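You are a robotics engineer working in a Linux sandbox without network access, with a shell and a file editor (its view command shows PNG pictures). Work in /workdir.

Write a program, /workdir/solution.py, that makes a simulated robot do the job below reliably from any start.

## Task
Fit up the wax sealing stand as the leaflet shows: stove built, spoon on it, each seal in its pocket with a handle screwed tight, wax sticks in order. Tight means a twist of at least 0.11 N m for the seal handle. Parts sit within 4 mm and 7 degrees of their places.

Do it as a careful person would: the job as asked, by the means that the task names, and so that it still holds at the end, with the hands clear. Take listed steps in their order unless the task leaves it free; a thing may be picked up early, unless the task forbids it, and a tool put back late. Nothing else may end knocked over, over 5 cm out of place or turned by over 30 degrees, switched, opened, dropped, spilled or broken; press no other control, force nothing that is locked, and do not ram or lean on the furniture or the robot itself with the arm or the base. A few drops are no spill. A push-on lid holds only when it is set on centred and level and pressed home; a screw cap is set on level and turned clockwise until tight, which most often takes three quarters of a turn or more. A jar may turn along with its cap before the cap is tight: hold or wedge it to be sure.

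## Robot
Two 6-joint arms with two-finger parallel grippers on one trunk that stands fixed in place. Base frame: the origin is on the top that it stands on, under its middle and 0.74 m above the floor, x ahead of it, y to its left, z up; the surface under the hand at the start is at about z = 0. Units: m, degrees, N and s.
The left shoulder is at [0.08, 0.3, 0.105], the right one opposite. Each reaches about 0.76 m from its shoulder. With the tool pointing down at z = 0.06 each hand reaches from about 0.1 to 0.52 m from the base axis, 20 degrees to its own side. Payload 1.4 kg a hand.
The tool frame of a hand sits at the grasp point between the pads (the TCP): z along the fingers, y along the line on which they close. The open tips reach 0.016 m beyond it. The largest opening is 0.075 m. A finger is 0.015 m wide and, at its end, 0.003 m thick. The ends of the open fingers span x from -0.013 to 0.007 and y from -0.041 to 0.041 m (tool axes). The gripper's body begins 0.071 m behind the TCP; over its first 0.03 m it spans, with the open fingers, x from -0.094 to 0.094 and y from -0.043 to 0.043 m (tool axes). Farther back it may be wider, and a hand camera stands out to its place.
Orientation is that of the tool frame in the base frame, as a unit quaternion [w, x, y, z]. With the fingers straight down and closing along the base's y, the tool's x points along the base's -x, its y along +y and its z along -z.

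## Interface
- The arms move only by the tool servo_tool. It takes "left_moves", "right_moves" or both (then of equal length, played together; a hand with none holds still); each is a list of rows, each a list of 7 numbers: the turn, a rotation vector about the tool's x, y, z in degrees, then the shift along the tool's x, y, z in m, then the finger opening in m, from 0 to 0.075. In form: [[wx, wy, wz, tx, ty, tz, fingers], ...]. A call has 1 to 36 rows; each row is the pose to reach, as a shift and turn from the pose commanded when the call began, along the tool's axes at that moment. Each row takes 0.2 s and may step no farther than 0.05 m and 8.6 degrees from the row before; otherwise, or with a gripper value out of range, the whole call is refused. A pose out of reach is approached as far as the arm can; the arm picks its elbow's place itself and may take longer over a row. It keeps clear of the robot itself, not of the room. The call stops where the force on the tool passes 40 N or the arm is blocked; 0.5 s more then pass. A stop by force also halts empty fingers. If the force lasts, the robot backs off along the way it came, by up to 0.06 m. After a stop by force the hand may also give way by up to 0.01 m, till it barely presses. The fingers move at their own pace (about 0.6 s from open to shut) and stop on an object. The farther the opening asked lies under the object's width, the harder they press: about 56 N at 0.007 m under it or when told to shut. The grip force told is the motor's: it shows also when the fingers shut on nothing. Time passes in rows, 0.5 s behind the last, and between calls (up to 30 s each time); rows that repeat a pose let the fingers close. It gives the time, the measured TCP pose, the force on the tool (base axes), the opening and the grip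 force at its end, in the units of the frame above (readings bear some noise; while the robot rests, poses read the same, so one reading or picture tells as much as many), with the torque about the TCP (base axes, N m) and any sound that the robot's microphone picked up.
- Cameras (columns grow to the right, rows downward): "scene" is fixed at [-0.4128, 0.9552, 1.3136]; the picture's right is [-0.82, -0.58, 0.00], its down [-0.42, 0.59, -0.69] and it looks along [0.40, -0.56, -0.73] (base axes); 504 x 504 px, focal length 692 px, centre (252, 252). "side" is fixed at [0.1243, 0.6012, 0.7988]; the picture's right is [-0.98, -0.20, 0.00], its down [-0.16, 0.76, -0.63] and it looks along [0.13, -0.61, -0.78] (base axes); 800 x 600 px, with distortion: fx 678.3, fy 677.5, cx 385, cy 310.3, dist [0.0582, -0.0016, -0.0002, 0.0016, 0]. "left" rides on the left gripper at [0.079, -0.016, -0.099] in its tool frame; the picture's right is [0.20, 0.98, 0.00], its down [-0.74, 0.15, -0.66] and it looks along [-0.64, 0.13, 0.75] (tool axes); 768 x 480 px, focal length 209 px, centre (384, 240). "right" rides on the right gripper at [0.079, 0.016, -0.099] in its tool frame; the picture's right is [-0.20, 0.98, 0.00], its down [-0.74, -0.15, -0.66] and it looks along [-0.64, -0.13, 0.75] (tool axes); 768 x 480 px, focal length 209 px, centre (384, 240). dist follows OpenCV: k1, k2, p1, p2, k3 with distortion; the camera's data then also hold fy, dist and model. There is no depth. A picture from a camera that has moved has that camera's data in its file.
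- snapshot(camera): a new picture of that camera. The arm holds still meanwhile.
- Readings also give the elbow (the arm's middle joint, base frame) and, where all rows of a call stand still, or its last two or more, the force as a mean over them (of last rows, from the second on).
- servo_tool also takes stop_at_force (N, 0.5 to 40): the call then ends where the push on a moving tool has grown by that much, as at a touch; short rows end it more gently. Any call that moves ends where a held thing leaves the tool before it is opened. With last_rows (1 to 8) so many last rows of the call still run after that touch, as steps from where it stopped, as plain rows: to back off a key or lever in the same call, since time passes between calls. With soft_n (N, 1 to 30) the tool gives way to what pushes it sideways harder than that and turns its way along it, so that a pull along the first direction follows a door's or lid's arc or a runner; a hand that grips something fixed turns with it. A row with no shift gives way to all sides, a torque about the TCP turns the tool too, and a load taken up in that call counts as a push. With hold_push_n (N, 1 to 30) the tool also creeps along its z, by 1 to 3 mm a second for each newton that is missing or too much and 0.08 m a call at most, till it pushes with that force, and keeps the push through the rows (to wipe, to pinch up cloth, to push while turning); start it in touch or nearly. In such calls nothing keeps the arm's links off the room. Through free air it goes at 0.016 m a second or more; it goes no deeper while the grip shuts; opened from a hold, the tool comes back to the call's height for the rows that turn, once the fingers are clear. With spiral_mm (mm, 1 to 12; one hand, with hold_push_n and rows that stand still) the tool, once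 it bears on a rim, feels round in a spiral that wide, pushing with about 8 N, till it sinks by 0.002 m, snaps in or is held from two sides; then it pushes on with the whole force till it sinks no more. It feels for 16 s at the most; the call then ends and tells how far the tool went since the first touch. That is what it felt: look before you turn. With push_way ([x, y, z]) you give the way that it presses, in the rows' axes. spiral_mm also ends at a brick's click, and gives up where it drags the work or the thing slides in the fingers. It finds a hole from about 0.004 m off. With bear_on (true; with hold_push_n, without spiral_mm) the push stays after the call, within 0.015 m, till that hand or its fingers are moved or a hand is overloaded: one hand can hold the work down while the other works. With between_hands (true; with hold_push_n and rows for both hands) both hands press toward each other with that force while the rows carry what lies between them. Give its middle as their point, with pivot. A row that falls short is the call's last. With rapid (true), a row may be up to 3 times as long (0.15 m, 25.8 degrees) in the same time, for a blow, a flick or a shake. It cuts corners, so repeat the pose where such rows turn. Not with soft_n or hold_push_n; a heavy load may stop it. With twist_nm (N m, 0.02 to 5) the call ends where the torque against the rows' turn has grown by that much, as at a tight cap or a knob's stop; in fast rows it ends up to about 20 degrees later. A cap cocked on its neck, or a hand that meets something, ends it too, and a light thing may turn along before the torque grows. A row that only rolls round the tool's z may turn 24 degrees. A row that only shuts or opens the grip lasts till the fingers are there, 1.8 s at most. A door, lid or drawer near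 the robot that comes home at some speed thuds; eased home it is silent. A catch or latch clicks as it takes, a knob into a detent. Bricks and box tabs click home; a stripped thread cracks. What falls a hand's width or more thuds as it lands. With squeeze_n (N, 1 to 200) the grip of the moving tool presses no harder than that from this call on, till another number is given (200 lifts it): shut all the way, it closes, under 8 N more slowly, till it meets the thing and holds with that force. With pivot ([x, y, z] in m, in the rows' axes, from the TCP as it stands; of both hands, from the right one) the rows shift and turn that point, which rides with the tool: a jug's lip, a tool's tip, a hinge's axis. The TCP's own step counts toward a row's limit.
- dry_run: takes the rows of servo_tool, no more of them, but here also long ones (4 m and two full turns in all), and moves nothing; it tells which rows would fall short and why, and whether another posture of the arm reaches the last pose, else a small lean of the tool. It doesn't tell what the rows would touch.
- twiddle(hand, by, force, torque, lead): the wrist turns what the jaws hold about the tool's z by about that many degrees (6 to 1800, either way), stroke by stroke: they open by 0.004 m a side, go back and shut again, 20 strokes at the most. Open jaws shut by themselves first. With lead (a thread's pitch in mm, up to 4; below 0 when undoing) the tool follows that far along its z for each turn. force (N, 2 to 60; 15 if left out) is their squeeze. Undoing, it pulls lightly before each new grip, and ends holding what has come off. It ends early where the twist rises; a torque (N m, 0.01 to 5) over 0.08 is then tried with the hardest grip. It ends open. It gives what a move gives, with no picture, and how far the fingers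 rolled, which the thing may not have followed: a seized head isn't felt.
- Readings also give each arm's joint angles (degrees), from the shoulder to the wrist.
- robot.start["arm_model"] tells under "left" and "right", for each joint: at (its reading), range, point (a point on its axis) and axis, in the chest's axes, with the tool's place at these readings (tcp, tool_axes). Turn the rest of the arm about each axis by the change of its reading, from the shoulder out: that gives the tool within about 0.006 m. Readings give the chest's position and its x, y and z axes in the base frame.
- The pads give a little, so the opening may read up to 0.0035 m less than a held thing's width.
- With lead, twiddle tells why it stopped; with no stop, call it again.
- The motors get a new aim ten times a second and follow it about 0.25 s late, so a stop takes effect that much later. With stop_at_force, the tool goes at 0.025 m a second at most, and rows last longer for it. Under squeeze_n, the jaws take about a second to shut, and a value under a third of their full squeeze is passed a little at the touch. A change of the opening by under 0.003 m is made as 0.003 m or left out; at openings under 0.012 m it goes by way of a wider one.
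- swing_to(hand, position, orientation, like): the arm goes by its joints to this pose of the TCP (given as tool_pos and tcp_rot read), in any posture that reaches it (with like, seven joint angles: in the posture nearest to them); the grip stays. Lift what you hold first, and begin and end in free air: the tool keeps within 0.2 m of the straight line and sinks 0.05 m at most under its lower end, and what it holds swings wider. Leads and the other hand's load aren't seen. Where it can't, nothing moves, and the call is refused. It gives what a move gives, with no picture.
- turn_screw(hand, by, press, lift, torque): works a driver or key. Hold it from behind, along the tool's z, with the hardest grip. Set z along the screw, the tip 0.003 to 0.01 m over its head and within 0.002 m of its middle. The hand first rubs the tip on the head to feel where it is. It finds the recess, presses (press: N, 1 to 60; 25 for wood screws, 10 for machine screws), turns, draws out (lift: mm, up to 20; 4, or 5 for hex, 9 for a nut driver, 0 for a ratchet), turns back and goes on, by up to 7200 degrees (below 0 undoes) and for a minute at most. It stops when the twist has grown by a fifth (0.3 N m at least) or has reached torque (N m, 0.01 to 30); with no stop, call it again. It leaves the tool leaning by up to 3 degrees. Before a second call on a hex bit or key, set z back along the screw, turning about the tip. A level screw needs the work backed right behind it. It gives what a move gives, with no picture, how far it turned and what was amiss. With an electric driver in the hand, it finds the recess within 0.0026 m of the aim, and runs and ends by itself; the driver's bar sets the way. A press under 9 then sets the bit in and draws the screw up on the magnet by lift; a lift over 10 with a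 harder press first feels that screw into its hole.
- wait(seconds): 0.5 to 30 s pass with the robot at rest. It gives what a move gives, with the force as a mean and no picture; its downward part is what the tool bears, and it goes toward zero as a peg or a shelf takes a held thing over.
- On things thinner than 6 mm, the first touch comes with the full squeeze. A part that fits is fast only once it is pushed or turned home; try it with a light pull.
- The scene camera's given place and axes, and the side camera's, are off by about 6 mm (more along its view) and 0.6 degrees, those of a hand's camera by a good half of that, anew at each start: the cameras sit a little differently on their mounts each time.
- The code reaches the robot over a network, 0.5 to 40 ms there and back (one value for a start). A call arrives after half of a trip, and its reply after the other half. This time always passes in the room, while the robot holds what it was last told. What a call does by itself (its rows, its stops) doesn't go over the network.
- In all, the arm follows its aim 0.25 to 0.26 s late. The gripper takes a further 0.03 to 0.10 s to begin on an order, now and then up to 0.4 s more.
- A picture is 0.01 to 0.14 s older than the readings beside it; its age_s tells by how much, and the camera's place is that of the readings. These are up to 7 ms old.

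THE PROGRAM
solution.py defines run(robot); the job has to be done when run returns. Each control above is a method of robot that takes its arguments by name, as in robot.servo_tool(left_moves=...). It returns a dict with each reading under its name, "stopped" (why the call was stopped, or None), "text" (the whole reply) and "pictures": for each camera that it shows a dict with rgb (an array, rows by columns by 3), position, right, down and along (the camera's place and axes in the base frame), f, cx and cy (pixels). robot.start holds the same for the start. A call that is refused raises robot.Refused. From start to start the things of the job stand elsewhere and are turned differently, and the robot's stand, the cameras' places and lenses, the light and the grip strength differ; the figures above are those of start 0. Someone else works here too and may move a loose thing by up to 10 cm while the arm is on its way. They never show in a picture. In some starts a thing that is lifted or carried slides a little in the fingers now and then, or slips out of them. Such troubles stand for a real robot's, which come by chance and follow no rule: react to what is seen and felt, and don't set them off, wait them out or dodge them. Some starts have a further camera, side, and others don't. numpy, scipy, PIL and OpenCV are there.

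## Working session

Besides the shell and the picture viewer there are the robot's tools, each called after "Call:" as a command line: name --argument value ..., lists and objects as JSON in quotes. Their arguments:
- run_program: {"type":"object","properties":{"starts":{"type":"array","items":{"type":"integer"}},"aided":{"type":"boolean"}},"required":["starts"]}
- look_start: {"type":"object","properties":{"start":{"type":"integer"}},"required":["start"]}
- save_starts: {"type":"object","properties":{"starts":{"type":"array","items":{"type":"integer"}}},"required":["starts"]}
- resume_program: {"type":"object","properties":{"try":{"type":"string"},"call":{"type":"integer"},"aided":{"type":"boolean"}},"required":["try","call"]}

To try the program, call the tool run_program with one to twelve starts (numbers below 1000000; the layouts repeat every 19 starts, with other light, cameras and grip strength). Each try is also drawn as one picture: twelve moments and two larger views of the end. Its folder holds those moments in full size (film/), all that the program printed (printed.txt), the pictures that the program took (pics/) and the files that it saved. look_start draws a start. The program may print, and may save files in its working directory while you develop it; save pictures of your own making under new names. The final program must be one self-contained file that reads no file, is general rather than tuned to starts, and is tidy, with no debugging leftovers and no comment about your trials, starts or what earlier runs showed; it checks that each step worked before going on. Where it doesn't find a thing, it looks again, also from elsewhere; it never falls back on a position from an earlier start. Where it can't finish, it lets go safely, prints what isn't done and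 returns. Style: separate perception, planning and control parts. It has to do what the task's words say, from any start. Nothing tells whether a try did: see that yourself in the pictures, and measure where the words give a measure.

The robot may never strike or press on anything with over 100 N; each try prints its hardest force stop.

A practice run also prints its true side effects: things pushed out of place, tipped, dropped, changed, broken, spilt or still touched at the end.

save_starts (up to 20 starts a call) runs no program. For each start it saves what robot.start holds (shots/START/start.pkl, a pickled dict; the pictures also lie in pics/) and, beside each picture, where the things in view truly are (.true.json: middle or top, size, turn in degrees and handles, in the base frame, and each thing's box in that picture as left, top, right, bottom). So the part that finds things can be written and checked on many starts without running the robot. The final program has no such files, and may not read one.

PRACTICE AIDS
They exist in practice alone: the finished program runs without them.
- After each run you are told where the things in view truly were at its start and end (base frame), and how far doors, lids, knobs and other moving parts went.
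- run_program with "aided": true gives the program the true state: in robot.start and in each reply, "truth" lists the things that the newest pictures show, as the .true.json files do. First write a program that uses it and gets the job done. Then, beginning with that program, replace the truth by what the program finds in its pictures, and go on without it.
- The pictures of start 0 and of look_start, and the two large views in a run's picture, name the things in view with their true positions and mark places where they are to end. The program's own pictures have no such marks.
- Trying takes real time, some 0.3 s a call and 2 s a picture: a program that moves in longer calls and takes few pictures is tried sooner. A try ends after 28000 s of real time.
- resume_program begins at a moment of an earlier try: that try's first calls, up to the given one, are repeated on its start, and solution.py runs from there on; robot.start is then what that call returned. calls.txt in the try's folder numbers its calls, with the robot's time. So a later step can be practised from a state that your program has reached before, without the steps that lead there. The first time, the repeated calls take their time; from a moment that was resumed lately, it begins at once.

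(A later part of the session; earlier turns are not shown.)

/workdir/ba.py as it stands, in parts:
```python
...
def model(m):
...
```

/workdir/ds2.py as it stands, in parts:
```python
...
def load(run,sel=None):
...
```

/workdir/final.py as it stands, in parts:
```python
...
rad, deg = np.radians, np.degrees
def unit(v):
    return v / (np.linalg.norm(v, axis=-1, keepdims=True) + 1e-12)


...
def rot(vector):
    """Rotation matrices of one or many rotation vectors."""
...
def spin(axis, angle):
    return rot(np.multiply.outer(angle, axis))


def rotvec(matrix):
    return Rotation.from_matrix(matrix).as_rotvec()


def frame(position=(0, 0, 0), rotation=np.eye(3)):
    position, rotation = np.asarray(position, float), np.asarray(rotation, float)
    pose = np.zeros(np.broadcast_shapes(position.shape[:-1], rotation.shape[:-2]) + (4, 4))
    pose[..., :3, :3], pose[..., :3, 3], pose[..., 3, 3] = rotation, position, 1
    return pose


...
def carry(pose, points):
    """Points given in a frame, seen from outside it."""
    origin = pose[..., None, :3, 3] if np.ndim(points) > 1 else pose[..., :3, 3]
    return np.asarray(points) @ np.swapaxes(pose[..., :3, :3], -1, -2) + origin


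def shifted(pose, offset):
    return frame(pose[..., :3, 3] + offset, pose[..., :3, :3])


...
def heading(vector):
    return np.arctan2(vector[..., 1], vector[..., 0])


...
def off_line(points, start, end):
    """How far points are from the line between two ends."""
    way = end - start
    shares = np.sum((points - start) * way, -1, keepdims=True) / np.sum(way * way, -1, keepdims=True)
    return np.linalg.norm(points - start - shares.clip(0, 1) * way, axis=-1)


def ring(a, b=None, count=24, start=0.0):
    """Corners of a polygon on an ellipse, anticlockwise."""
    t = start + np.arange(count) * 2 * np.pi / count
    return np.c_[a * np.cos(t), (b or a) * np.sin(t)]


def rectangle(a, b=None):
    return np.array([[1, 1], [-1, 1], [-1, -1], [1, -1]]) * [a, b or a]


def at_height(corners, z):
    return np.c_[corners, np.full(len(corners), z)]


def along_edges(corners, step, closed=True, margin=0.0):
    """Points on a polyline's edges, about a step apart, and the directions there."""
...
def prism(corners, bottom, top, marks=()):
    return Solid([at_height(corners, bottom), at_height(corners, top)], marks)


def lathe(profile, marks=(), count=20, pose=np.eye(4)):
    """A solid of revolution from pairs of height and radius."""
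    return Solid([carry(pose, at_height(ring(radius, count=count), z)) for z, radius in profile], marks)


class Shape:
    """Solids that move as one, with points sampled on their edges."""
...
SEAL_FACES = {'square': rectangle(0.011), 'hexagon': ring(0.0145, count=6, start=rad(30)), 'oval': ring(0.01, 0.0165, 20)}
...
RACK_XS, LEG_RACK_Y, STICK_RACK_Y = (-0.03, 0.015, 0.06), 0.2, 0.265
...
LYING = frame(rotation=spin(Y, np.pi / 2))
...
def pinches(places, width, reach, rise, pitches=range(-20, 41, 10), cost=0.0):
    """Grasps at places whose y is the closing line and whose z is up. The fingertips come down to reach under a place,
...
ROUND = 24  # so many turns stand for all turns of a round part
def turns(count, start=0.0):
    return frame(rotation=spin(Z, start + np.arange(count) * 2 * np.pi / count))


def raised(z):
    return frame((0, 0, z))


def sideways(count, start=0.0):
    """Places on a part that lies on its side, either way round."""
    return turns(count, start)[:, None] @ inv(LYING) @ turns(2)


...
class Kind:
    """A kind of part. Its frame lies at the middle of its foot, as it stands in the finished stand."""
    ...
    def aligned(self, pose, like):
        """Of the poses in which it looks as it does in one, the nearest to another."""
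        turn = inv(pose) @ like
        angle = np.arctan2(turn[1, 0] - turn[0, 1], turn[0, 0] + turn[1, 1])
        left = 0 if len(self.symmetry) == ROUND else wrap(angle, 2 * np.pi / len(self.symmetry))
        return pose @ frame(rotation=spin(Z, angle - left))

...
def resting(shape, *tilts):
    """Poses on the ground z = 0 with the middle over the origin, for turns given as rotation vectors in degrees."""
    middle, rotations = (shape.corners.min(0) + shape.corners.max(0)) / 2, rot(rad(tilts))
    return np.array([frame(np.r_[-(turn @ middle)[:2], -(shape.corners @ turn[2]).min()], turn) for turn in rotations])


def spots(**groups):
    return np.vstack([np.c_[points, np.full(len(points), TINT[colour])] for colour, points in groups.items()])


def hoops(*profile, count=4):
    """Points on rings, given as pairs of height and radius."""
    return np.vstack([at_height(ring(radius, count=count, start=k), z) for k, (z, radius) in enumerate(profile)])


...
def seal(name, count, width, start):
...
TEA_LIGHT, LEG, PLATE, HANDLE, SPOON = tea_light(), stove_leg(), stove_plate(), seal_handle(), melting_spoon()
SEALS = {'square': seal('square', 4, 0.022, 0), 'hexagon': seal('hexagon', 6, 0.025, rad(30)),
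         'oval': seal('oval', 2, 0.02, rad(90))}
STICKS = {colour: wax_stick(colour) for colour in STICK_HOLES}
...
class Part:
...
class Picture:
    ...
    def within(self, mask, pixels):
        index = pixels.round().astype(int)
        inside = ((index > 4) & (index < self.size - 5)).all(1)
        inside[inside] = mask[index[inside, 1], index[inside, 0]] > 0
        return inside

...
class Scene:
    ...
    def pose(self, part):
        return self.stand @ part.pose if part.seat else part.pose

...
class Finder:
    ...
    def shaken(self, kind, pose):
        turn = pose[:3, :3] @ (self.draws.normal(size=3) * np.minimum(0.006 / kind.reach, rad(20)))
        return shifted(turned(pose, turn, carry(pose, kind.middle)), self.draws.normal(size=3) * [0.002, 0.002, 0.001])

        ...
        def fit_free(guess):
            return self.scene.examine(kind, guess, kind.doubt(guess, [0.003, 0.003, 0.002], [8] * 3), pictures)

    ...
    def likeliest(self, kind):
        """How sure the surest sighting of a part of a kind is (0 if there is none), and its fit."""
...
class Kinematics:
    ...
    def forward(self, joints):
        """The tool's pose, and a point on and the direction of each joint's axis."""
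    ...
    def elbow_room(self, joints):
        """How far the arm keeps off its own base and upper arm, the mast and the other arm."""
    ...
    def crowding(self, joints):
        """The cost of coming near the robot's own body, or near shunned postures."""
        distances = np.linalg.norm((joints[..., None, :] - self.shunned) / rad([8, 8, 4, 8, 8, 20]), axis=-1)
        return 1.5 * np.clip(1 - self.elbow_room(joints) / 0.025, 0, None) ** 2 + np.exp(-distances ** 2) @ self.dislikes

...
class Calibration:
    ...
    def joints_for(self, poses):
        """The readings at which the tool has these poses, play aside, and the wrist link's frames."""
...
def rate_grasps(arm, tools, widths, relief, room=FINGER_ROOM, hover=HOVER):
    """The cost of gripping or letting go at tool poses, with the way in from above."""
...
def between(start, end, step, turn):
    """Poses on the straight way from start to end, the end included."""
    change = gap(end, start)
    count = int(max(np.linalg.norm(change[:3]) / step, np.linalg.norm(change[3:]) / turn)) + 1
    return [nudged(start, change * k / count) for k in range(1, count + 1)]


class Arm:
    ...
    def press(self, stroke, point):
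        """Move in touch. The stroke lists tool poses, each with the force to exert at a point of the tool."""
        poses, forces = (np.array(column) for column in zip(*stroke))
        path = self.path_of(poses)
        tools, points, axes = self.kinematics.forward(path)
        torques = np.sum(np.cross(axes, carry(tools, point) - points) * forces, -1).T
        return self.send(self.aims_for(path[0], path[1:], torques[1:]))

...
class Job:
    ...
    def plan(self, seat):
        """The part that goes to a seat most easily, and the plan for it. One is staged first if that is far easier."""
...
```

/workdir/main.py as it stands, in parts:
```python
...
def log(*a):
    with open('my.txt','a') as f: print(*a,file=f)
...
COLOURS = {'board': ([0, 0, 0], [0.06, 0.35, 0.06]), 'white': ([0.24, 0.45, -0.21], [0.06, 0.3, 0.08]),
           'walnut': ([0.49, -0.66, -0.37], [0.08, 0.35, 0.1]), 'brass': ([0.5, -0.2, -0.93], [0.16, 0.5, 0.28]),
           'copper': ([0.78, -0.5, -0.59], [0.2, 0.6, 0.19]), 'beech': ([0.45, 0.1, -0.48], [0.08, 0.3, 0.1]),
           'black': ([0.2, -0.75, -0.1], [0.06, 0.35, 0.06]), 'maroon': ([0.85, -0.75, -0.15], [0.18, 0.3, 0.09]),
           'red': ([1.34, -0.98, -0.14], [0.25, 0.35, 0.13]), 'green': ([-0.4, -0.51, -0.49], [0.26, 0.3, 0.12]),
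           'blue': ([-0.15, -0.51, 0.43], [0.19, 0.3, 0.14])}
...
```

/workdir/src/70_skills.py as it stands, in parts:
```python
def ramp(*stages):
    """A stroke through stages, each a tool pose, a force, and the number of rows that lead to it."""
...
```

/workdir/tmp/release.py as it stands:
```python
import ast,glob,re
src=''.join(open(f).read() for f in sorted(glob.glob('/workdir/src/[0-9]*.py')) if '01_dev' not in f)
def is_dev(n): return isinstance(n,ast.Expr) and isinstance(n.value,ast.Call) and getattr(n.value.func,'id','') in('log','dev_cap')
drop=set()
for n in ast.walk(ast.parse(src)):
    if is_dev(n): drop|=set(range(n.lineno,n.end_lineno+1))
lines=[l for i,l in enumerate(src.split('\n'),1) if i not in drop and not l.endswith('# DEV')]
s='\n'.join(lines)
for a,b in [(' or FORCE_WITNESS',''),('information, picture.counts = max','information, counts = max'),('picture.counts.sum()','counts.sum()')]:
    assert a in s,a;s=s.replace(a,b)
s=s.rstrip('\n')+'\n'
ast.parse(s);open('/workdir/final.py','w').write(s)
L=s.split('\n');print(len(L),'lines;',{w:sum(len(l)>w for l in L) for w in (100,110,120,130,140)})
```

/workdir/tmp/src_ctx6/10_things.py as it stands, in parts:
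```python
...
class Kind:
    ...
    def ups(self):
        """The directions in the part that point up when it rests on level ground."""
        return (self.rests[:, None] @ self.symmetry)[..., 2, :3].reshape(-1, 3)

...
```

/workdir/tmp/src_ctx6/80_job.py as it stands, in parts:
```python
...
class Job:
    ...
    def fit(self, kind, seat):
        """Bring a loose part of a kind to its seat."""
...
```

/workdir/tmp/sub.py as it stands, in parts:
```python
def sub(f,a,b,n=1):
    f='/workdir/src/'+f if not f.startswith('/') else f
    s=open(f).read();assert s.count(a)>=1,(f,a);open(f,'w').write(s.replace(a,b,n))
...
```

```bash
cd /workdir && cp -r src tmp/src_ctx8 && cat > tmp/e2.py <<'EOF'
from sub import *
S=sub
S('05_solid.py',"""faces[:-1], faces[1:]), (low, high,""","""faces[:-1], faces[1:]),
                 (low, high,""")
f='10_things.py'
S(f,"""start=rad(30)), 'oval': ring(0.01""","""start=rad(30)),
              'oval': ring(0.01""")
S(f,"""        rear, thick = np.interp(z, knots, [-0.07, -0.047, -0.027, -0.0035]), np.interp(z, knots, [0.03, 0.0163, 0.0064, 0.002])
""","""        rear = np.interp(z, knots, [-0.07, -0.047, -0.027, -0.0035])
        thick = np.interp(z, knots, [0.03, 0.0163, 0.0064, 0.002])
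""")
S(f,"""(0.088, 0, -0.107, 0.03)] + [""","""(0.088, 0, -0.107, 0.03)]
                      + [""")
S(f,"""        return np.take_along_axis(rests, np.sum(rests * ups[..., None, :], -1).argmax(-1)[..., None, None], -2)[..., 0, :]
""","""        nearest = np.sum(rests * ups[..., None, :], -1).argmax(-1)
        return np.take_along_axis(rests, nearest[..., None, None], -2)[..., 0, :]
""")
between(f,"def seal(name","def seal_handle",'''def seal(name, count, width, start):
    face = SEAL_FACES[name]
    shape = Shape(prism(face, 0, 0.018), lathe([(0.018, 0.003), (0.027, 0.003)], count=10))
    grasps = (pinches(raised(0.014) @ turns(count, start), width, 0.004, 0.004)
              + pinches(raised(0.023) @ turns(ROUND), 0.006, 0.004, 0.004, range(-10, 31, 10), 0.6)
              + pinches(raised(0.012) @ sideways(count), np.ptp(face[:, 1]), 0.004, 0.004, range(-50, -19, 10), 1))
    inner = along_edges(0.8 * face, 0.009)[0][::3 if name == 'oval' else 1]
    return Kind(f'{name} seal', shape, turns(count), grasps, resting(shape, (0, 0, 0), (0, 90, 0)),
                spots(brass=np.vstack([at_height(inner, 0.003), at_height(inner, 0.016), 0.021 * Z, 0.025 * Z])))


''')
S(f,"""(57, 13.1), (62.5, 12), (67.5""","""(57, 13.1), (62.5, 12),
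               (67.5""")
S(f,"""    return Kind('melting spoon', shape, turns(1), grasps, resting(shape, (0, 3.4, 0)),
                spots(copper=np.vstack([hoops((0.013, 0.014), count=10), [(x, 0, 0.013) for x in (0.022, 0.03, 0.038)]]),
                      beech=carry(raised(0.0117) @ LYING, hoops(*[(z, 0.003) for z in np.linspace(0.049, 0.098, 7)], count=2))),
                roller=0.0117 * Z)
""","""    copper = np.vstack([hoops((0.013, 0.014), count=10), [(x, 0, 0.013) for x in (0.022, 0.03, 0.038)]])
    beech = carry(raised(0.0117) @ LYING, hoops(*[(z, 0.003) for z in np.linspace(0.049, 0.098, 7)], count=2))
    return Kind('melting spoon', shape, turns(1), grasps, resting(shape, (0, 3.4, 0)),
                spots(copper=copper, beech=beech), roller=0.0117 * Z)
""")
S(f,"""    return Kind(f'{colour} wax stick', shape, turns(4), grasps, resting(shape, (0, 90, 0), (0, 0, 0)),
                spots(**{colour: np.vstack([at_height(rectangle(0.004), z) for z in np.linspace(0.02, 0.087, 5)])}), 25, STICK_RACK_Y)
""","""    wax = np.vstack([at_height(rectangle(0.004), z) for z in np.linspace(0.02, 0.087, 5)])
    return Kind(f'{colour} wax stick', shape, turns(4), grasps, resting(shape, (0, 90, 0), (0, 0, 0)),
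                spots(**{colour: wax}), squeeze=25, rack=STICK_RACK_Y)
""")
S(f,"rim=hoops((0.0148, 0.0187), count=16)), 15)","rim=hoops((0.0148, 0.0187), count=16)), squeeze=15)")
S(f,"""covers=(seat,)) for seat in seals]""","""covers=(seat,))
               for seat in seals]""")
f='20_picture.py'
S(f,"""        tints, edges = np.argmin(costs, 0), cv2.morphologyEx(self.brightness, cv2.MORPH_GRADIENT, np.ones((3, 3))) > 0.12
""","""        tints = np.argmin(costs, 0)
        edges = cv2.morphologyEx(self.brightness, cv2.MORPH_GRADIENT, np.ones((3, 3))) > 0.12
""")
S(f,"""        return shown.mean() ** 2 * np.sqrt(np.clip(-unit(rays)[:, 2], 0, 1)).mean() / np.linalg.norm(rays, axis=1).mean()
""","""        steepness = np.sqrt(np.clip(-unit(rays)[:, 2], 0, 1)).mean()
        return shown.mean() ** 2 * steepness / np.linalg.norm(rays, axis=1).mean()
""")
S(f,"""for group in groups]) for i in (1, 2))""","""for group in groups])
                                  for i in (1, 2))""")
S(f,"""~(behind & (kinds > self.RIM)) & (self""","""~(behind & (kinds > self.RIM))
                  & (self""")
S(f,"""            results.append((counts @ [2, 2, 2, 2, 1] - 2 * step @ stiffness @ step, step, information + stiffness, counts))
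        _, step, information, picture.counts = max(results, key=lambda result: result[0])
        if picture.counts.sum() < 30:
""","""            merit = counts @ [2, 2, 2, 2, 1] - 2 * step @ stiffness @ step
            results.append((merit, step, information + stiffness, counts))
        _, step, information, counts = max(results, key=itemgetter(0))
        picture.counts = counts  # DEV
        if counts.sum() < 30:
""")
f='30_fit.py'
S(f,"""(points, seen, normals, _) in zip(views, offsets, matches)])
            errors, by_views, slopes = np.concatenate(errors), block_diag(*[s[:, :3] for s in slopes]), -np.vstack(slopes)[:, :3]
""","""(points, seen, normals, _)
                                   in zip(views, offsets, matches)])
            by_views = block_diag(*[slope[:, :3] for slope in slopes])
            errors, slopes = np.concatenate(errors), -np.vstack(slopes)[:, :3]
""")
f='35_scene.py'
S(f,"""        self.parts = [Part(kind) for kind in (*STICKS.values(), *[LEG] * 3, *[HANDLE] * 3, SPOON, PLATE, *SEALS.values(), TEA_LIGHT)]
""","""        kinds = *STICKS.values(), *[LEG] * 3, *[HANDLE] * 3, SPOON, PLATE, *SEALS.values(), TEA_LIGHT
        self.parts = [Part(kind) for kind in kinds]
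""")
S(f,"""for part in self.parts if part.pose is not None and part not in without]""","""for part in self.parts
                if part.pose is not None and part not in without]""")
f='37_find.py'
S(f,"""                chances = 1 / (sizes[patches[patches > 0], cv2.CC_STAT_AREA] + 400)
                pixels = self.draws.choice(pixels, min(len(pixels), 8000 // len(self.pictures)), p=chances / chances.sum())
                yaws, tilts = self.draws.uniform(0, 2 * np.pi, len(pixels)), self.draws.normal(size=(len(pixels), 3)) ** 3
""","""                chances = 1 / (sizes[patches[patches > 0], cv2.CC_STAT_AREA] + 400)
                count = min(len(pixels), 8000 // len(self.pictures))
                pixels = self.draws.choice(pixels, count, p=chances / chances.sum())
                yaws, tilts = self.draws.uniform(0, 2 * np.pi, count), self.draws.normal(size=(count, 3)) ** 3
""")
S(f,"None, :3], len(pixels)))[:, 0]","None, :3], count))[:, 0]")
S(f,"""                best = max(best, fit_free(self.shaken(kind, (pose, best.pose, level.pose, best.pose)[k % 4])), key=support)
""","""                start = (pose, best.pose, level.pose, best.pose)[k % 4]
                best = max(best, fit_free(self.shaken(kind, start)), key=support)
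""")
S(f,"""seat.doubt, pictures)) for drop in {0, seat.thread}]""","""seat.doubt, pictures))
                for drop in {0, seat.thread}]""")
S(f,"""self.likeliest(kind) for kind in dict""","""self.likeliest(kind)
                             for kind in dict""")
S(f,"""                part.pose, part.last = kind.aligned(fit.pose, frame(rotation=spin(Z, heading(fit.pose[:3, 2]))) @ LYING), None
""","""                lying = frame(rotation=spin(Z, heading(fit.pose[:3, 2]))) @ LYING
                part.pose, part.last = kind.aligned(fit.pose, lying), None
""")
f='40_kin.py'
S(f,"""        self.tool = frame(np.add(model['tcp'], chest), Rotation.from_matrix(np.transpose(model['tool_axes'])).as_matrix())
""","""        self.tool = frame(np.add(model['tcp'], chest), rot(rotvec(np.transpose(model['tool_axes']))))
""")
S(f,"""(points[3], hand[2], 0.06), (*hand[:2]""","""(points[3], hand[2], 0.06),
                (*hand[:2]""")
S(f,"""0.07], 0.062), (points[1""","""0.07], 0.062),
               (points[1""")
S(f,"""        return np.min(rooms + [off_line(forearm, start, end).min(0) - radius - 0.035 for start, end, radius in posts], 0)
""","""        rooms += [off_line(forearm, start, end).min(0) - radius - 0.035 for start, end, radius in posts]
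        return np.min(rooms, 0)
""")
S(f,"""        return 1.5 * np.clip(1 - self.elbow_room(joints) / 0.025, 0, None) ** 2 + np.exp(-distances ** 2) @ self.dislikes
""","""        nearness = np.clip(1 - self.elbow_room(joints) / 0.025, 0, None)
        return 1.5 * nearness ** 2 + np.exp(-distances ** 2) @ self.dislikes
""")
f='45_plan.py'
S(f,"""            heights = cv2.dilate(heights, cv2.getStructuringElement((cv2.MORPH_CROSS, cv2.MORPH_RECT)[margin % 2], (3, 3)))
""","""            brush = cv2.getStructuringElement(cv2.MORPH_RECT if margin % 2 else cv2.MORPH_CROSS, (3, 3))
            heights = cv2.dilate(heights, brush)
""")
S(f,"""max(room, wanted) for points""","""max(room, wanted)
                                   for points""")
S(f,"""        links, total = arm.calibration.joints_for(tools)[1], 0.015 * len(joints) + 0.3 * kinematics.crowding(joints).sum()
        corners = carry(tools @ arm.load.pose, arm.load.part.kind.shape.corners) if arm.load else carry(tools, [0.016 * Z])
""","""        links, corners = arm.calibration.joints_for(tools)[1], carry(tools, lowest)
        total = 0.015 * len(joints) + 0.3 * kinematics.crowding(joints).sum()
""")
S(f,"""    kinematics = arm.kinematics

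    def cost(""","""    kinematics = arm.kinematics
    lowest = carry(arm.load.pose, arm.load.part.kind.shape.corners) if arm.load else [0.016 * Z]

    def cost(""")
S(f,"""    for (rising, up), (sinking, down) in sorted(itertools.product(ups, downs), key=lambda pair: pair[0][0] + pair[1][0]):
""","""    pairs = sorted(itertools.product(ups, downs), key=lambda pair: pair[0][0] + pair[1][0])
    for (rising, up), (sinking, down) in pairs:
""")
S(f,"""        costs = rate_grasps(arm, places @ grasp, arm.opening, relief) + 3 * np.linalg.norm((places - arm.held)[:, :2, 3], axis=1)
""","""        distances = np.linalg.norm((places - arm.held)[:, :2, 3], axis=1)
        costs = rate_grasps(arm, places @ grasp, arm.opening, relief) + 3 * distances
""")
S(f,"""    usable = (merits > 1.5) & ~hidden & arm.blank.within(cv2.erode(arm.blank.free, np.ones((91, 91)), borderValue=0), pixels)
""","""    in_view = arm.blank.within(cv2.erode(arm.blank.free, np.ones((91, 91)), borderValue=0), pixels)
    usable = (merits > 1.5) & ~hidden & in_view
""")
S(f,"""(np.concatenate(c) for c in zip(*columns))""","""map(np.concatenate, zip(*columns))""")
f='60_arm.py'
S(f,"""            count = len(between(poses[-1], self.kinematics.forward(aim)[0], 0.9 * self.LONGEST_ROW, 0.9 * self.WIDEST_ROW))
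""","""            count = len(between(poses[-1], self.kinematics.forward(aim)[0], self.LONGEST_ROW, self.WIDEST_ROW))
""")
S(f,"= 0.048, rad(8.3), 36, 3","= 0.043, rad(7.5), 36, 3")
S(f,"""        self.opening, self.force, self.moment = (np.array(reply[f'{self.side}_{key}'])
                                                 for key in ('opening', 'force', 'moment'))
""","""        self.opening, self.moment = reply[self.side + '_opening'], reply[self.side + '_moment']
        self.force = np.array(reply[self.side + '_force'])  # DEV
""")
f='70_skills.py'
S(f,"""            apart = np.min([np.linalg.norm(points[:, :2] - part.last[:2, 3], axis=1) for part in lost if part.last is not None]
                           + [np.full(len(points), np.inf)], 0)
""","""            lasts = np.reshape([part.last[:2, 3] for part in lost if part.last is not None], (-1, 1, 2))
            apart = np.linalg.norm(points[:, :2] - lasts, axis=2).min(0, initial=np.inf)
""")
S(f,"""Open the fingers and back off; the part counts as lost. Returns pictures of where it may have come to rest.""","""Open the fingers and back off; the part counts as lost. Returns pictures of where it was let go.""")
S(f,"""        arm.press(ramp((arm.tool, 0 * Z, 0), (shifted(tool, 0.003 * Z), 0 * Z, 3), (tool, -Z, 3), (tool, 0 * Z, 1)), 0 * Z)
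""","""        stroke = ramp((arm.tool, 0 * Z, 0), (shifted(tool, 0.003 * Z), 0 * Z, 3), (tool, -Z, 3), (tool, 0 * Z, 1))
        arm.press(stroke, 0 * Z)
""")
S(f,"Screw a handle down stroke by stroke, till a stroke meets the twist; squeeze harder if the pads slip early.","Screw a handle down stroke by stroke till one meets the twist; squeeze harder if the pads slip early.")
f='80_job.py'
S(f,"""            plans = [(part, planner(self.worker.arms, kind, part.pose, targets, relief)) for part, relief in reliefs.items()]
            return min([(plan.cost, part, plan) for part, plan in plans if plan], key=itemgetter(0), default=(np.inf, None, None))
""","""            plans = {part: planner(self.worker.arms, kind, part.pose, targets, reliefs[part]) for part in reliefs}
            options = [(plan.cost, part, plan) for part, plan in plans.items() if plan]
            return min(options, key=itemgetter(0), default=(np.inf, None, None))
""")
S('/workdir/tmp/release.py',""",('information, picture.counts = max','information, counts = max'),('picture.counts.sum()','counts.sum()')""","")
EOF
./py tmp/e2.py && ./build.sh && ./py tmp/release.py && awk 'length>120{print FNR": "$0}' final.py; ./py tmp/undef.py final.py | grep -v "unused local"; ./py tmp/offplan.py 0 1 12; cat tmp/allfind.sh
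```

```text
2324 lines; {100: 285, 110: 122, 120: 1, 130: 0, 140: 0}
646:         costs = [np.square((features - np.float32(mean)) / np.float32(spread)).sum(2) + np.float32(2 * np.log(spread).sum())
unused globals {'wax_stick', 'run'}
unused methods/attrs set()
0 tea li:l1.4 stove :l0.8 stove :l0.9 stove :l0.9 stove :l1.8 square:r1.3 hexago:r1.4 oval s:r1.1 seal h:r2.0/r28 seal h:r2.6/r28 seal h:r7.4/r28 meltin:l1.9 red wa:l0.8 green :l1.0 blue w:l0.9 3s
1 tea li:l1.5 stove :l0.9 stove :l1.0 stove :l0.9 stove :l2.6 square:r1.8 hexago:r1.5 oval s:r1.3 seal h:r1.7/l25 seal h:r1.9/r27 seal h:r1.9/r28 meltin:l2.2 red wa:l0.9 green :l1.0 blue w:l0.9 3s
12 tea li:r1.5 stove :l1.1 stove :r1.1 stove :l1.2 stove :l12.8 square:r1.2 hexago:r1.3 oval s:r1.1 seal h:r1.9/r28 seal h:r2.7/r28 seal h:r4.7/r28 meltin:l4.1 red wa:l1.1 green :l1.2 blue w:l1.2 3s
(./py tmp/t_find.py q 0 1 2 3 > tmp/o1.txt; ./py tmp/t_find.py qs 0 1 2 3 >> tmp/o1.txt) & (./py tmp/t_find.py q 4 5 6 7 > tmp/o2.txt; ./py tmp/t_find.py qs 4 5 6 7 >> tmp/o2.txt); wait; cat tmp/o1.txt tmp/o2.txt | sed 's/\[ */[/g; s/  */ /g'
```

```bash
cd /workdir && cat > tmp/e1.py <<'EOF'
from sub import *
sub('20_picture.py',""".sum(2) + np.float32(2 * np.log(spread).sum())
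                 for mean, spread in COLOURS.values()]""",""".sum(2)
                 + np.float32(2 * np.log(spread).sum()) for mean, spread in COLOURS.values()]""")
EOF
./py tmp/e1.py && ./build.sh && ./py tmp/release.py && timeout 560 sh tmp/allfind.sh | cut -c1-250
```

```text
2324 lines; {100: 284, 110: 121, 120: 0, 130: 0, 140: 0}
017_start22 22 15s
 seadle [1 0 -1] t85/85 | seadle [0 0 0] t85/85 | stoate [-6 -3 0] t0/0
017_start24 24 21s
 seadle [0 1 0] t85/84 | seadle [-1 0 0] t85/85 | seadle [0 -1 0] t94/94 | stoate [4 -6 0] t0/0
017_start27 25 12s
 seadle [1 0 -1] t85/85 | seadle [1 1 -1] t85/85 | meloon [0 0 -1] t8/10 | stoate [6 1 0] t0/0
017_start28 25 14s
 seadle [0 0 0] t85/84 | stoate [4 6 1] t16/16
017_start22 14 11s
 seadle [0 1 -1] t85/85 | seadle [0 -1 0] t85/85 | seadle [1 0 -1] t85/85 | stoate [-6 -3 0] t0/0
017_start24 14 28s
 seadle [-1 0 0] t85/85 | seadle [-2 -1 1] t94/94 | stoate [4 -6 0] t0/0
017_start27 14 10s
 seadle [1 0 -1] t85/85 | seadle [1 1 -1] t85/85 | meloon [0 0 -1] t8/10 | stoate [6 1 0] t0/0
017_start28 16 16s
 seadle [0 0 0] t85/84 | seadle [1 0 0] t85/84 | stoate [4 6 1] t16/16
017_start29 24 22s
 redick [0 0 0] t6/6 | seadle [0 0 0] t85/84 | seadle [1 0 -2] t101/101 | meloon [1 0 0] t38/39 | stoate [5 -4 1] t14/14
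017_start31 23 12s
 seadle [-1 0 0] t94/95 | seadle [0 -1 -1] t85/85 | seadle [1 -1 -1] t85/85 | stoate [6 2 1] t15/15 | teaght [0 0 2] t2/0
017_start33 23 13s
 seadle [0 0 -1] t85/85 | seadle [1 -1 0] t85/84 | meloon [0 0 0] t20/20 | stoate [4 6 0] t0/0 | teaght [-1 0 1] t25/25
017_start37 24 10s
 seadle [0 0 0] t85/85 | seadle [0 0 0] t77/77 | seadle [0 0 0] t85/84 | meloon [0 -1 -1] t22/23 | stoate [-1 6 0] t0/0
017_start29 15 18s
 redick [2 2 0] t9/6 | seadle [0 0 0] t85/84 | seadle [1 0 0] t85/85 | seadle [0 0 -1] t102/101 | meloon [1 1 -1] t39/39 | stoate [5 -4 1] t14/14
017_start31 15 19s
 seadle [0 -1 -2] t85/85 | seadle [1 -1 -1] t85/85 | seadle [-1 0 0] t95/95 | stoate [6 2 2] t15/15
017_start33 14 12s
 seadle [0 0 0] t85/85 | seadle [1 0 0] t85/85 | seadle [1 -1 0] t85/84 | meloon [0 0 0] t20/20 | stoate [4 6 0] t0/0 | teaght [-1 1 1] t26/25
017_start37 14 10s
 seadle [0 0 0] t85/85 | seadle [0 -1 0] t85/84 | seadle [0 0 0] t77/77 | meloon [0 -1 -1] t23/23 | stoate [-1 6 0] t0/0
```

Call:
run_program --starts '[32,38,35,36,39,41,43,46]' --aided true

```text
start 32: the program ran to its end; ended at 1224 s after 620 calls; force stops 0; side effects: none; picture: runs/022_start32/film.png
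truly, at the start (base frame, m): tea light middle [0.161, 0.051, 0.016], turned 42.0 degrees; stove leg middle [0.327, 0.14, 0.044], turned -90.0 degrees; stove leg middle [0.372, 0.14, 0.044], turned -90.0 degrees; stove leg middle [0.417, 0.14, 0.044], turned -90.0 degrees; stove plate middle [0.235, -0.193, 0.013], turned -126.0 degrees; melting spoon middle [0.209, -0.028, 0.016], turned 167.0 degrees; square seal middle [0.453, -0.151, 0.023], turned -14.0 degrees; hexagon seal middle [0.453, -0.215, 0.023], turned -77.0 degrees; oval seal middle [0.297, -0.26, 0.023], turned 0.0 degrees; sealing wax stick middle [0.372, 0.205, 0.054], turned -90.0 degrees; sealing wax stick middle [0.417, 0.205, 0.054], turned -90.0 degrees; sealing wax stick middle [0.327, 0.205, 0.054], turned -90.0 degrees; seal handle middle [0.463, -0.418, 0.018], turned -1.0 degrees; seal handle middle [0.344, -0.379, 0.02], turned 10.0 degrees; seal handle middle [0.391, -0.367, 0.02], turned -37.0 degrees; wax sealing stand leaflet middle [0.578, -0.111, 0.133], turned -90.0 degrees
truly, at the end (base frame, m): tea light middle [0.381, -0.019, 0.04], turned 69.0 degrees; stove leg middle [0.404, -0.006, 0.054], turned -114.0 degrees; stove leg middle [0.381, -0.046, 0.054], turned -103.0 degrees; stove leg middle [0.358, -0.006, 0.054], turned -137.0 degrees; stove plate middle [0.381, -0.026, 0.085], turned -90.0 degrees; melting spoon middle [0.381, 0.023, 0.088], turned -90.0 degrees; square seal middle [0.392, -0.099, 0.045], turned -2.0 degrees; hexagon seal middle [0.393, -0.165, 0.045], turned -93.0 degrees; oval seal middle [0.325, -0.133, 0.045], turned 88.0 degrees; sealing wax stick middle [0.312, 0.052, 0.064], turned -90.0 degrees; sealing wax stick middle [0.311, 0.013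, 0.064], turned -180.0 degrees; sealing wax stick middle [0.312, -0.028, 0.064], turned -180.0 degrees; seal handle middle [0.392, -0.099, 0.085], turned 176.0 degrees; seal handle middle [0.325, -0.133, 0.085], turned -176.0 degrees; seal handle middle [0.393, -0.165, 0.085], turned -117.0 degrees; sealing stand middle [0.356, -0.059, 0.051], turned -90.0 degrees
The stand is fitted up.

start 38: the program ran to its end; ended at 1319 s after 684 calls; force stops 0; side effects: none; picture: runs/022_start38/film.png
truly, at the start (base frame, m): tea light middle [0.249, 0.32, 0.016], turned -78.0 degrees; stove leg middle [0.327, 0.19, 0.044], turned -90.0 degrees; stove leg middle [0.372, 0.19, 0.044], turned -90.0 degrees; stove leg middle [0.417, 0.19, 0.044], turned -90.0 degrees; stove plate middle [0.158, 0.071, 0.013], turned -123.0 degrees; melting spoon middle [0.125, -0.116, 0.011], turned -111.0 degrees; square seal middle [0.294, -0.182, 0.023], turned 8.0 degrees; hexagon seal middle [0.448, -0.206, 0.023], turned 130.0 degrees; oval seal middle [0.285, -0.228, 0.023], turned 86.0 degrees; sealing wax stick middle [0.372, 0.255, 0.054], turned -90.0 degrees; sealing wax stick middle [0.417, 0.255, 0.054], turned -90.0 degrees; sealing wax stick middle [0.327, 0.255, 0.054], turned -90.0 degrees; seal handle middle [0.424, -0.344, 0.02], turned 30.0 degrees; seal handle middle [0.47, -0.294, 0.016], turned -48.0 degrees; seal handle middle [0.265, -0.371, 0.02], turned -54.0 degrees; sealing stand middle [0.357, -0.01, 0.051], turned -90.0 degrees
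truly, at the end (base frame, m): tea light middle [0.382, 0.03, 0.04], turned -156.0 degrees; stove leg middle [0.405, 0.043, 0.054], turned -105.0 degrees; stove leg middle [0.382, 0.004, 0.054], turned -116.0 degrees; stove leg middle [0.359, 0.043, 0.054], turned -118.0 degrees; stove plate middle [0.382, 0.024, 0.085], turned -90.0 degrees; melting spoon middle [0.379, 0.072, 0.091], turned -91.0 degrees; square seal middle [0.393, -0.05, 0.045], turned -2.0 degrees; hexagon seal middle [0.393, -0.116, 0.045], turned 147.0 degrees; oval seal middle [0.325, -0.083, 0.045], turned 87.0 degrees; sealing wax stick middle [0.313, 0.102, 0.064], turned -90.0 degrees; sealing wax stick middle [0.312, 0.062, 0.064], turned -90.0 degrees; sealing wax stick middle [0.313, 0.022, 0.064], turned -91.0 degrees; seal handle middle [0.393, -0.116, 0.085], turned -165.0 degrees; seal handle middle [0.325, -0.083, 0.085], turned -148.0 degrees; seal handle middle [0.393, -0.05, 0.085], turned 126.0 degrees; sealing stand middle [0.357, -0.01, 0.051], turned -90.0 degrees
Trouble: the oval seal is not where it was.
Trouble: the melting spoon is not where it was.
The stand is fitted up.

start 35: the program ran to its end; ended at 1270 s after 621 calls; force stops 0; side effects: none; picture: runs/022_start35/film.png
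truly, at the start (base frame, m): tea light middle [0.246, 0.29, 0.016], turned -81.0 degrees; stove leg middle [0.327, 0.19, 0.044], turned -90.0 degrees; stove leg middle [0.372, 0.19, 0.044], turned -90.0 degrees; stove leg middle [0.417, 0.19, 0.044], turned -90.0 degrees; stove plate middle [0.247, -0.251, 0.013], turned -41.0 degrees; melting spoon middle [0.213, 0.028, 0.016], turned 44.0 degrees; square seal middle [0.353, -0.192, 0.023], turned 14.0 degrees; hexagon seal middle [0.441, -0.231, 0.023], turned 70.0 degrees; oval seal middle [0.249, -0.138, 0.023], turned 46.0 degrees; sealing wax stick middle [0.372, 0.255, 0.054], turned -90.0 degrees; sealing wax stick middle [0.417, 0.255, 0.054], turned -90.0 degrees; sealing wax stick middle [0.327, 0.255, 0.054], turned -90.0 degrees; seal handle middle [0.385, -0.328, 0.02], turned -156.0 degrees; seal handle middle [0.342, -0.242, 0.02], turned -73.0 degrees; seal handle middle [0.31, -0.364, 0.02], turned -99.0 degrees; sealing stand middle [0.357, -0.01, 0.051], turned -90.0 degrees
truly, at the end (base frame, m): tea light middle [0.381, 0.03, 0.04], turned -99.0 degrees; stove leg middle [0.404, 0.043, 0.054], turned -101.0 degrees; stove leg middle [0.381, 0.003, 0.054], turned -124.0 degrees; stove leg middle [0.359, 0.043, 0.054], turned -128.0 degrees; stove plate middle [0.382, 0.023, 0.085], turned -90.0 degrees; melting spoon middle [0.381, 0.073, 0.088], turned -90.0 degrees; square seal middle [0.392, -0.05, 0.045], turned -2.0 degrees; hexagon seal middle [0.392, -0.116, 0.045], turned 87.0 degrees; oval seal middle [0.324, -0.083, 0.045], turned 87.0 degrees; sealing wax stick middle [0.312, 0.102, 0.064], turned -90.0 degrees; sealing wax stick middle [0.312, 0.062, 0.064], turned -90.0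 degrees; sealing wax stick middle [0.312, 0.022, 0.064], turned -180.0 degrees; seal handle middle [0.324, -0.083, 0.085], turned -115.0 degrees; seal handle middle [0.392, -0.116, 0.085], turned -117.0 degrees; seal handle middle [0.392, -0.05, 0.085], turned -159.0 degrees; sealing stand middle [0.356, -0.01, 0.051], turned -90.0 degrees
Trouble: the tea light is not where it was.
The stand is fitted up.

start 36: the program ran to its end; ended at 1293 s after 667 calls; force stops 0; side effects: none; picture: runs/022_start36/film.png
truly, at the start (base frame, m): tea light middle [0.146, 0.167, 0.016], turned -29.0 degrees; stove leg middle [0.327, 0.19, 0.044], turned -90.0 degrees; stove leg middle [0.372, 0.19, 0.044], turned -90.0 degrees; stove leg middle [0.417, 0.19, 0.044], turned -90.0 degrees; stove plate middle [0.206, 0.029, 0.013], turned -35.0 degrees; melting spoon middle [0.233, 0.147, 0.016], turned 113.0 degrees; square seal middle [0.295, -0.185, 0.023], turned -61.0 degrees; hexagon seal middle [0.453, -0.215, 0.023], turned -90.0 degrees; oval seal middle [0.244, -0.147, 0.023], turned 129.0 degrees; sealing wax stick middle [0.372, 0.255, 0.054], turned -90.0 degrees; sealing wax stick middle [0.417, 0.255, 0.054], turned -90.0 degrees; sealing wax stick middle [0.327, 0.255, 0.054], turned -90.0 degrees; seal handle middle [0.256, -0.285, 0.02], turned -128.0 degrees; seal handle middle [0.428, -0.379, 0.02], turned -74.0 degrees; seal handle middle [0.346, -0.259, 0.02], turned 52.0 degrees; sealing stand middle [0.357, -0.01, 0.051], turned -90.0 degrees
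truly, at the end (base frame, m): tea light middle [0.383, 0.03, 0.04], turned -61.0 degrees; stove leg middle [0.405, 0.043, 0.054], turned -101.0 degrees; stove leg middle [0.382, 0.003, 0.054], turned -124.0 degrees; stove leg middle [0.359, 0.043, 0.054], turned -146.0 degrees; stove plate middle [0.387, 0.033, 0.085], turned 30.0 degrees; melting spoon middle [0.382, 0.072, 0.088], turned -90.0 degrees; square seal middle [0.393, -0.05, 0.045], turned -92.0 degrees; hexagon seal middle [0.393, -0.116, 0.045], turned -93.0 degrees; oval seal middle [0.325, -0.083, 0.045], turned 87.0 degrees; sealing wax stick middle [0.313, 0.102, 0.064], turned -90.0 degrees; sealing wax stick middle [0.313, 0.062, 0.064], turned -91.0 degrees; sealing wax stick middle [0.313, 0.022, 0.064], turned -180.0 degrees; seal handle middle [0.393, -0.05, 0.085], turned -87.0 degrees; seal handle middle [0.325, -0.083, 0.085], turned 136.0 degrees; seal handle middle [0.393, -0.116, 0.085], turned 170.0 degrees; sealing stand middle [0.357, -0.01, 0.051], turned -90.0 degrees
The stand is fitted up.

start 39: the program ran to its end; ended at 1139 s after 616 calls; force stops 0; side effects: none; picture: runs/022_start39/film.png
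truly, at the start (base frame, m): tea light middle [0.244, 0.298, 0.016], turned 16.0 degrees; stove leg middle [0.377, 0.24, 0.044], turned -90.0 degrees; stove leg middle [0.422, 0.24, 0.044], turned -90.0 degrees; stove leg middle [0.467, 0.24, 0.044], turned -90.0 degrees; stove plate middle [0.169, 0.055, 0.011], turned -57.0 degrees; melting spoon middle [0.286, 0.18, 0.016], turned 105.0 degrees; square seal middle [0.492, -0.175, 0.023], turned -112.0 degrees; hexagon seal middle [0.357, -0.14, 0.023], turned -150.0 degrees; oval seal middle [0.309, -0.152, 0.023], turned 70.0 degrees; sealing wax stick middle [0.422, 0.305, 0.054], turned -90.0 degrees; sealing wax stick middle [0.467, 0.305, 0.054], turned -90.0 degrees; sealing wax stick middle [0.377, 0.305, 0.054], turned -90.0 degrees; seal handle middle [0.398, -0.285, 0.021], turned -71.0 degrees; seal handle middle [0.366, -0.186, 0.021], turned 148.0 degrees; seal handle middle [0.324, -0.204, 0.021], turned -70.0 degrees; sealing stand middle [0.407, 0.04, 0.051], turned -90.0 degrees
truly, at the end (base frame, m): tea light middle [0.432, 0.08, 0.04], turned 26.0 degrees; stove leg middle [0.455, 0.093, 0.054], turned -109.0 degrees; stove leg middle [0.432, 0.053, 0.054], turned -110.0 degrees; stove leg middle [0.409, 0.093, 0.054], turned -123.0 degrees; stove plate middle [0.438, 0.083, 0.085], turned 30.0 degrees; melting spoon middle [0.431, 0.123, 0.088], turned -90.0 degrees; square seal middle [0.492, -0.1, 0.02], turned -59.0 degrees; hexagon seal middle [0.443, -0.066, 0.045], turned -153.0 degrees; oval seal middle [0.375, -0.033, 0.045], turned 87.0 degrees; sealing wax stick middle [0.363, 0.152, 0.064], turned -92.0 degrees; sealing wax stick middle [0.363, 0.112, 0.064], turned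 -91.0 degrees; sealing wax stick middle [0.363, 0.072, 0.064], turned -90.0 degrees; seal handle middle [0.443, -0.066, 0.085], turned -130.0 degrees; seal handle middle [0.375, -0.033, 0.085], turned -163.0 degrees; seal handle middle [0.326, -0.204, 0.02], turned -9.0 degrees; blue work board middle [0.347, 0.04, 0.013], turned -90.0 degrees
Trouble: stopped in row 8 (right hand): the held thing left the tool; the commanded pose is now the measured one.
Trouble: there is no way to take the square seal to its place.
Trouble: there is no way to take the square seal to its place.
Trouble: there is no way to take the square seal to its place.
Trouble: the seal handle is not where it was.
Not done: square seal, seal handle.

start 41: the program ran to its end; ended at 1381 s after 719 calls; force stops 0; side effects: none; picture: runs/022_start41/film.png
truly, at the start (base frame, m): tea light middle [0.183, 0.124, 0.016], turned -130.0 degrees; stove leg middle [0.377, 0.14, 0.044], turned -90.0 degrees; stove leg middle [0.422, 0.14, 0.044], turned -90.0 degrees; stove leg middle [0.467, 0.14, 0.044], turned -90.0 degrees; stove plate middle [0.192, -0.142, 0.013], turned 26.0 degrees; melting spoon middle [0.26, -0.118, 0.016], turned 91.0 degrees; square seal middle [0.501, -0.282, 0.023], turned 92.0 degrees; hexagon seal middle [0.311, -0.078, 0.023], turned -174.0 degrees; oval seal middle [0.3, -0.208, 0.023], turned -24.0 degrees; sealing wax stick middle [0.422, 0.205, 0.054], turned -90.0 degrees; sealing wax stick middle [0.467, 0.205, 0.054], turned -90.0 degrees; sealing wax stick middle [0.377, 0.205, 0.054], turned -90.0 degrees; seal handle middle [0.422, -0.315, 0.021], turned 167.0 degrees; seal handle middle [0.407, -0.395, 0.021], turned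 33.0 degrees; seal handle middle [0.341, -0.411, 0.02], turned -68.0 degrees; sealing stand middle [0.407, -0.06, 0.051], turned -90.0 degrees
truly, at the end (base frame, m): tea light middle [0.431, -0.019, 0.04], turned -90.0 degrees; stove leg middle [0.454, -0.006, 0.054], turned -88.0 degrees; stove leg middle [0.431, -0.046, 0.054], turned -115.0 degrees; stove leg middle [0.408, -0.006, 0.054], turned -129.0 degrees; stove plate middle [0.436, -0.017, 0.085], turned 31.0 degrees; melting spoon middle [0.43, 0.021, 0.088], turned -90.0 degrees; square seal middle [0.442, -0.1, 0.045], turned 88.0 degrees; hexagon seal middle [0.443, -0.166, 0.045], turned 147.0 degrees; oval seal middle [0.374, -0.133, 0.045], turned -93.0 degrees; sealing wax stick middle [0.361, 0.052, 0.064], turned -90.0 degrees; sealing wax stick middle [0.362, 0.012, 0.064], turned -90.0 degrees; sealing wax stick middle [0.362, -0.028, 0.064], turned -90.0 degrees; seal handle middle [0.374, -0.133, 0.085], turned -149.0 degrees; seal handle middle [0.443, -0.166, 0.085], turned -116.0 degrees; seal handle middle [0.442, -0.1, 0.085], turned -119.0 degrees; sealing stand middle [0.406, -0.06, 0.051], turned -90.0 degrees
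Trouble: the seal handle is not where it was.
Trouble: the seal handle is not where it was.
Trouble: stopped in row 5 (left hand): the held thing left the tool; the commanded pose is now the measured one.
The stand is fitted up.

start 43: the program ran to its end; ended at 1459 s after 823 calls; force stops 0; side effects: none; picture: runs/022_start43/film.png
truly, at the start (base frame, m): tea light middle [0.21, 0.222, 0.016], turned 115.0 degrees; stove leg middle [0.377, 0.14, 0.044], turned -90.0 degrees; stove leg middle [0.422, 0.14, 0.044], turned -90.0 degrees; stove leg middle [0.467, 0.14, 0.044], turned -90.0 degrees; stove plate middle [0.19, -0.011, 0.013], turned 125.0 degrees; melting spoon middle [0.226, 0.116, 0.015], turned 1.0 degrees; square seal middle [0.414, -0.245, 0.023], turned 16.0 degrees; hexagon seal middle [0.494, -0.279, 0.023], turned 153.0 degrees; oval seal middle [0.297, -0.13, 0.023], turned 157.0 degrees; sealing wax stick middle [0.422, 0.205, 0.054], turned -90.0 degrees; sealing wax stick middle [0.467, 0.205, 0.054], turned -90.0 degrees; sealing wax stick middle [0.377, 0.205, 0.054], turned -90.0 degrees; seal handle middle [0.536, -0.306, 0.015], turned -137.0 degrees; seal handle middle [0.558, -0.355, 0.011], turned -145.0 degrees; seal handle middle [0.339, -0.421, 0.02], turned 72.0 degrees; sealing stand middle [0.407, -0.06, 0.051], turned -90.0 degrees
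truly, at the end (base frame, m): tea light middle [0.43, -0.02, 0.04], turned 165.0 degrees; stove leg middle [0.452, -0.006, 0.054], turned -102.0 degrees; stove leg middle [0.429, -0.046, 0.054], turned -118.0 degrees; stove leg middle [0.406, -0.006, 0.054], turned -122.0 degrees; stove plate middle [0.423, -0.015, 0.085], turned 150.0 degrees; melting spoon middle [0.429, 0.023, 0.088], turned -89.0 degrees; square seal middle [0.441, -0.099, 0.045], turned -2.0 degrees; hexagon seal middle [0.441, -0.165, 0.045], turned 147.0 degrees; oval seal middle [0.373, -0.133, 0.045], turned 87.0 degrees; sealing wax stick middle [0.36, 0.053, 0.064], turned -90.0 degrees; sealing wax stick middle [0.36, 0.013, 0.064], turned -89.0 degrees; sealing wax stick middle [0.36, -0.027, 0.064], turned -90.0 degrees; seal handle middle [0.373, -0.133, 0.085], turned -18.0 degrees; seal handle middle [0.441, -0.165, 0.085], turned -140.0 degrees; seal handle middle [0.441, -0.099, 0.085], turned 155.0 degrees; sealing stand middle [0.405, -0.059, 0.051], turned -90.0 degrees
Trouble: a pose is out of reach.
Trouble: a pose is out of reach.
Trouble: a pose is out of reach.
The stand is fitted up.

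start 46: the program ran to its end; ended at 1269 s after 677 calls; force stops 0; side effects: none; picture: runs/022_start46/film.png
truly, at the start (base frame, m): tea light middle [0.217, 0.158, 0.016], turned 147.0 degrees; stove leg middle [0.377, 0.24, 0.044], turned -90.0 degrees; stove leg middle [0.422, 0.24, 0.044], turned -90.0 degrees; stove leg middle [0.467, 0.24, 0.044], turned -90.0 degrees; stove plate middle [0.199, 0.059, 0.013], turned -166.0 degrees; melting spoon middle [0.181, -0.072, 0.012], turned -72.0 degrees; square seal middle [0.318, -0.175, 0.023], turned -141.0 degrees; hexagon seal middle [0.294, -0.09, 0.023], turned 122.0 degrees; oval seal middle [0.487, -0.151, 0.023], turned -149.0 degrees; sealing wax stick middle [0.422, 0.305, 0.054], turned -90.0 degrees; sealing wax stick middle [0.467, 0.305, 0.054], turned -90.0 degrees; sealing wax stick middle [0.377, 0.305, 0.054], turned -90.0 degrees; seal handle middle [0.49, -0.293, 0.02], turned -8.0 degrees; seal handle middle [0.335, -0.223, 0.021], turned 27.0 degrees; seal handle middle [0.424, -0.186, 0.021], turned 9.0 degrees; sealing stand middle [0.407, 0.04, 0.051], turned -90.0 degrees
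truly, at the end (base frame, m): tea light middle [0.432, 0.08, 0.04], turned 129.0 degrees; stove leg middle [0.455, 0.093, 0.054], turned -111.0 degrees; stove leg middle [0.409, 0.093, 0.054], turned -122.0 degrees; stove plate middle [0.431, 0.074, 0.085], turned -90.0 degrees; melting spoon middle [0.43, 0.124, 0.088], turned -90.0 degrees; square seal middle [0.443, 0.0, 0.045], turned -92.0 degrees; hexagon seal middle [0.443, -0.066, 0.045], turned 87.0 degrees; oval seal middle [0.375, -0.033, 0.045], turned -93.0 degrees; sealing wax stick middle [0.362, 0.152, 0.064], turned -90.0 degrees; sealing wax stick middle [0.362, 0.112, 0.064], turned -90.0 degrees; sealing wax stick middle [0.362, 0.072, 0.064], turned -91.0 degrees; seal handle middle [0.375, -0.033, 0.085], turned 136.0 degrees; seal handle middle [0.443, 0.0, 0.085], turned 139.0 degrees; seal handle middle [0.443, -0.066, 0.085], turned 171.0 degrees; blue work board middle [0.347, 0.04, 0.013], turned -90.0 degrees; sealing stand middle [0.407, 0.04, 0.051], turned -90.0 degrees
Trouble: the seal handle is not where it was.
Trouble: the seal handle is not where it was.
The stand is fitted up.
```

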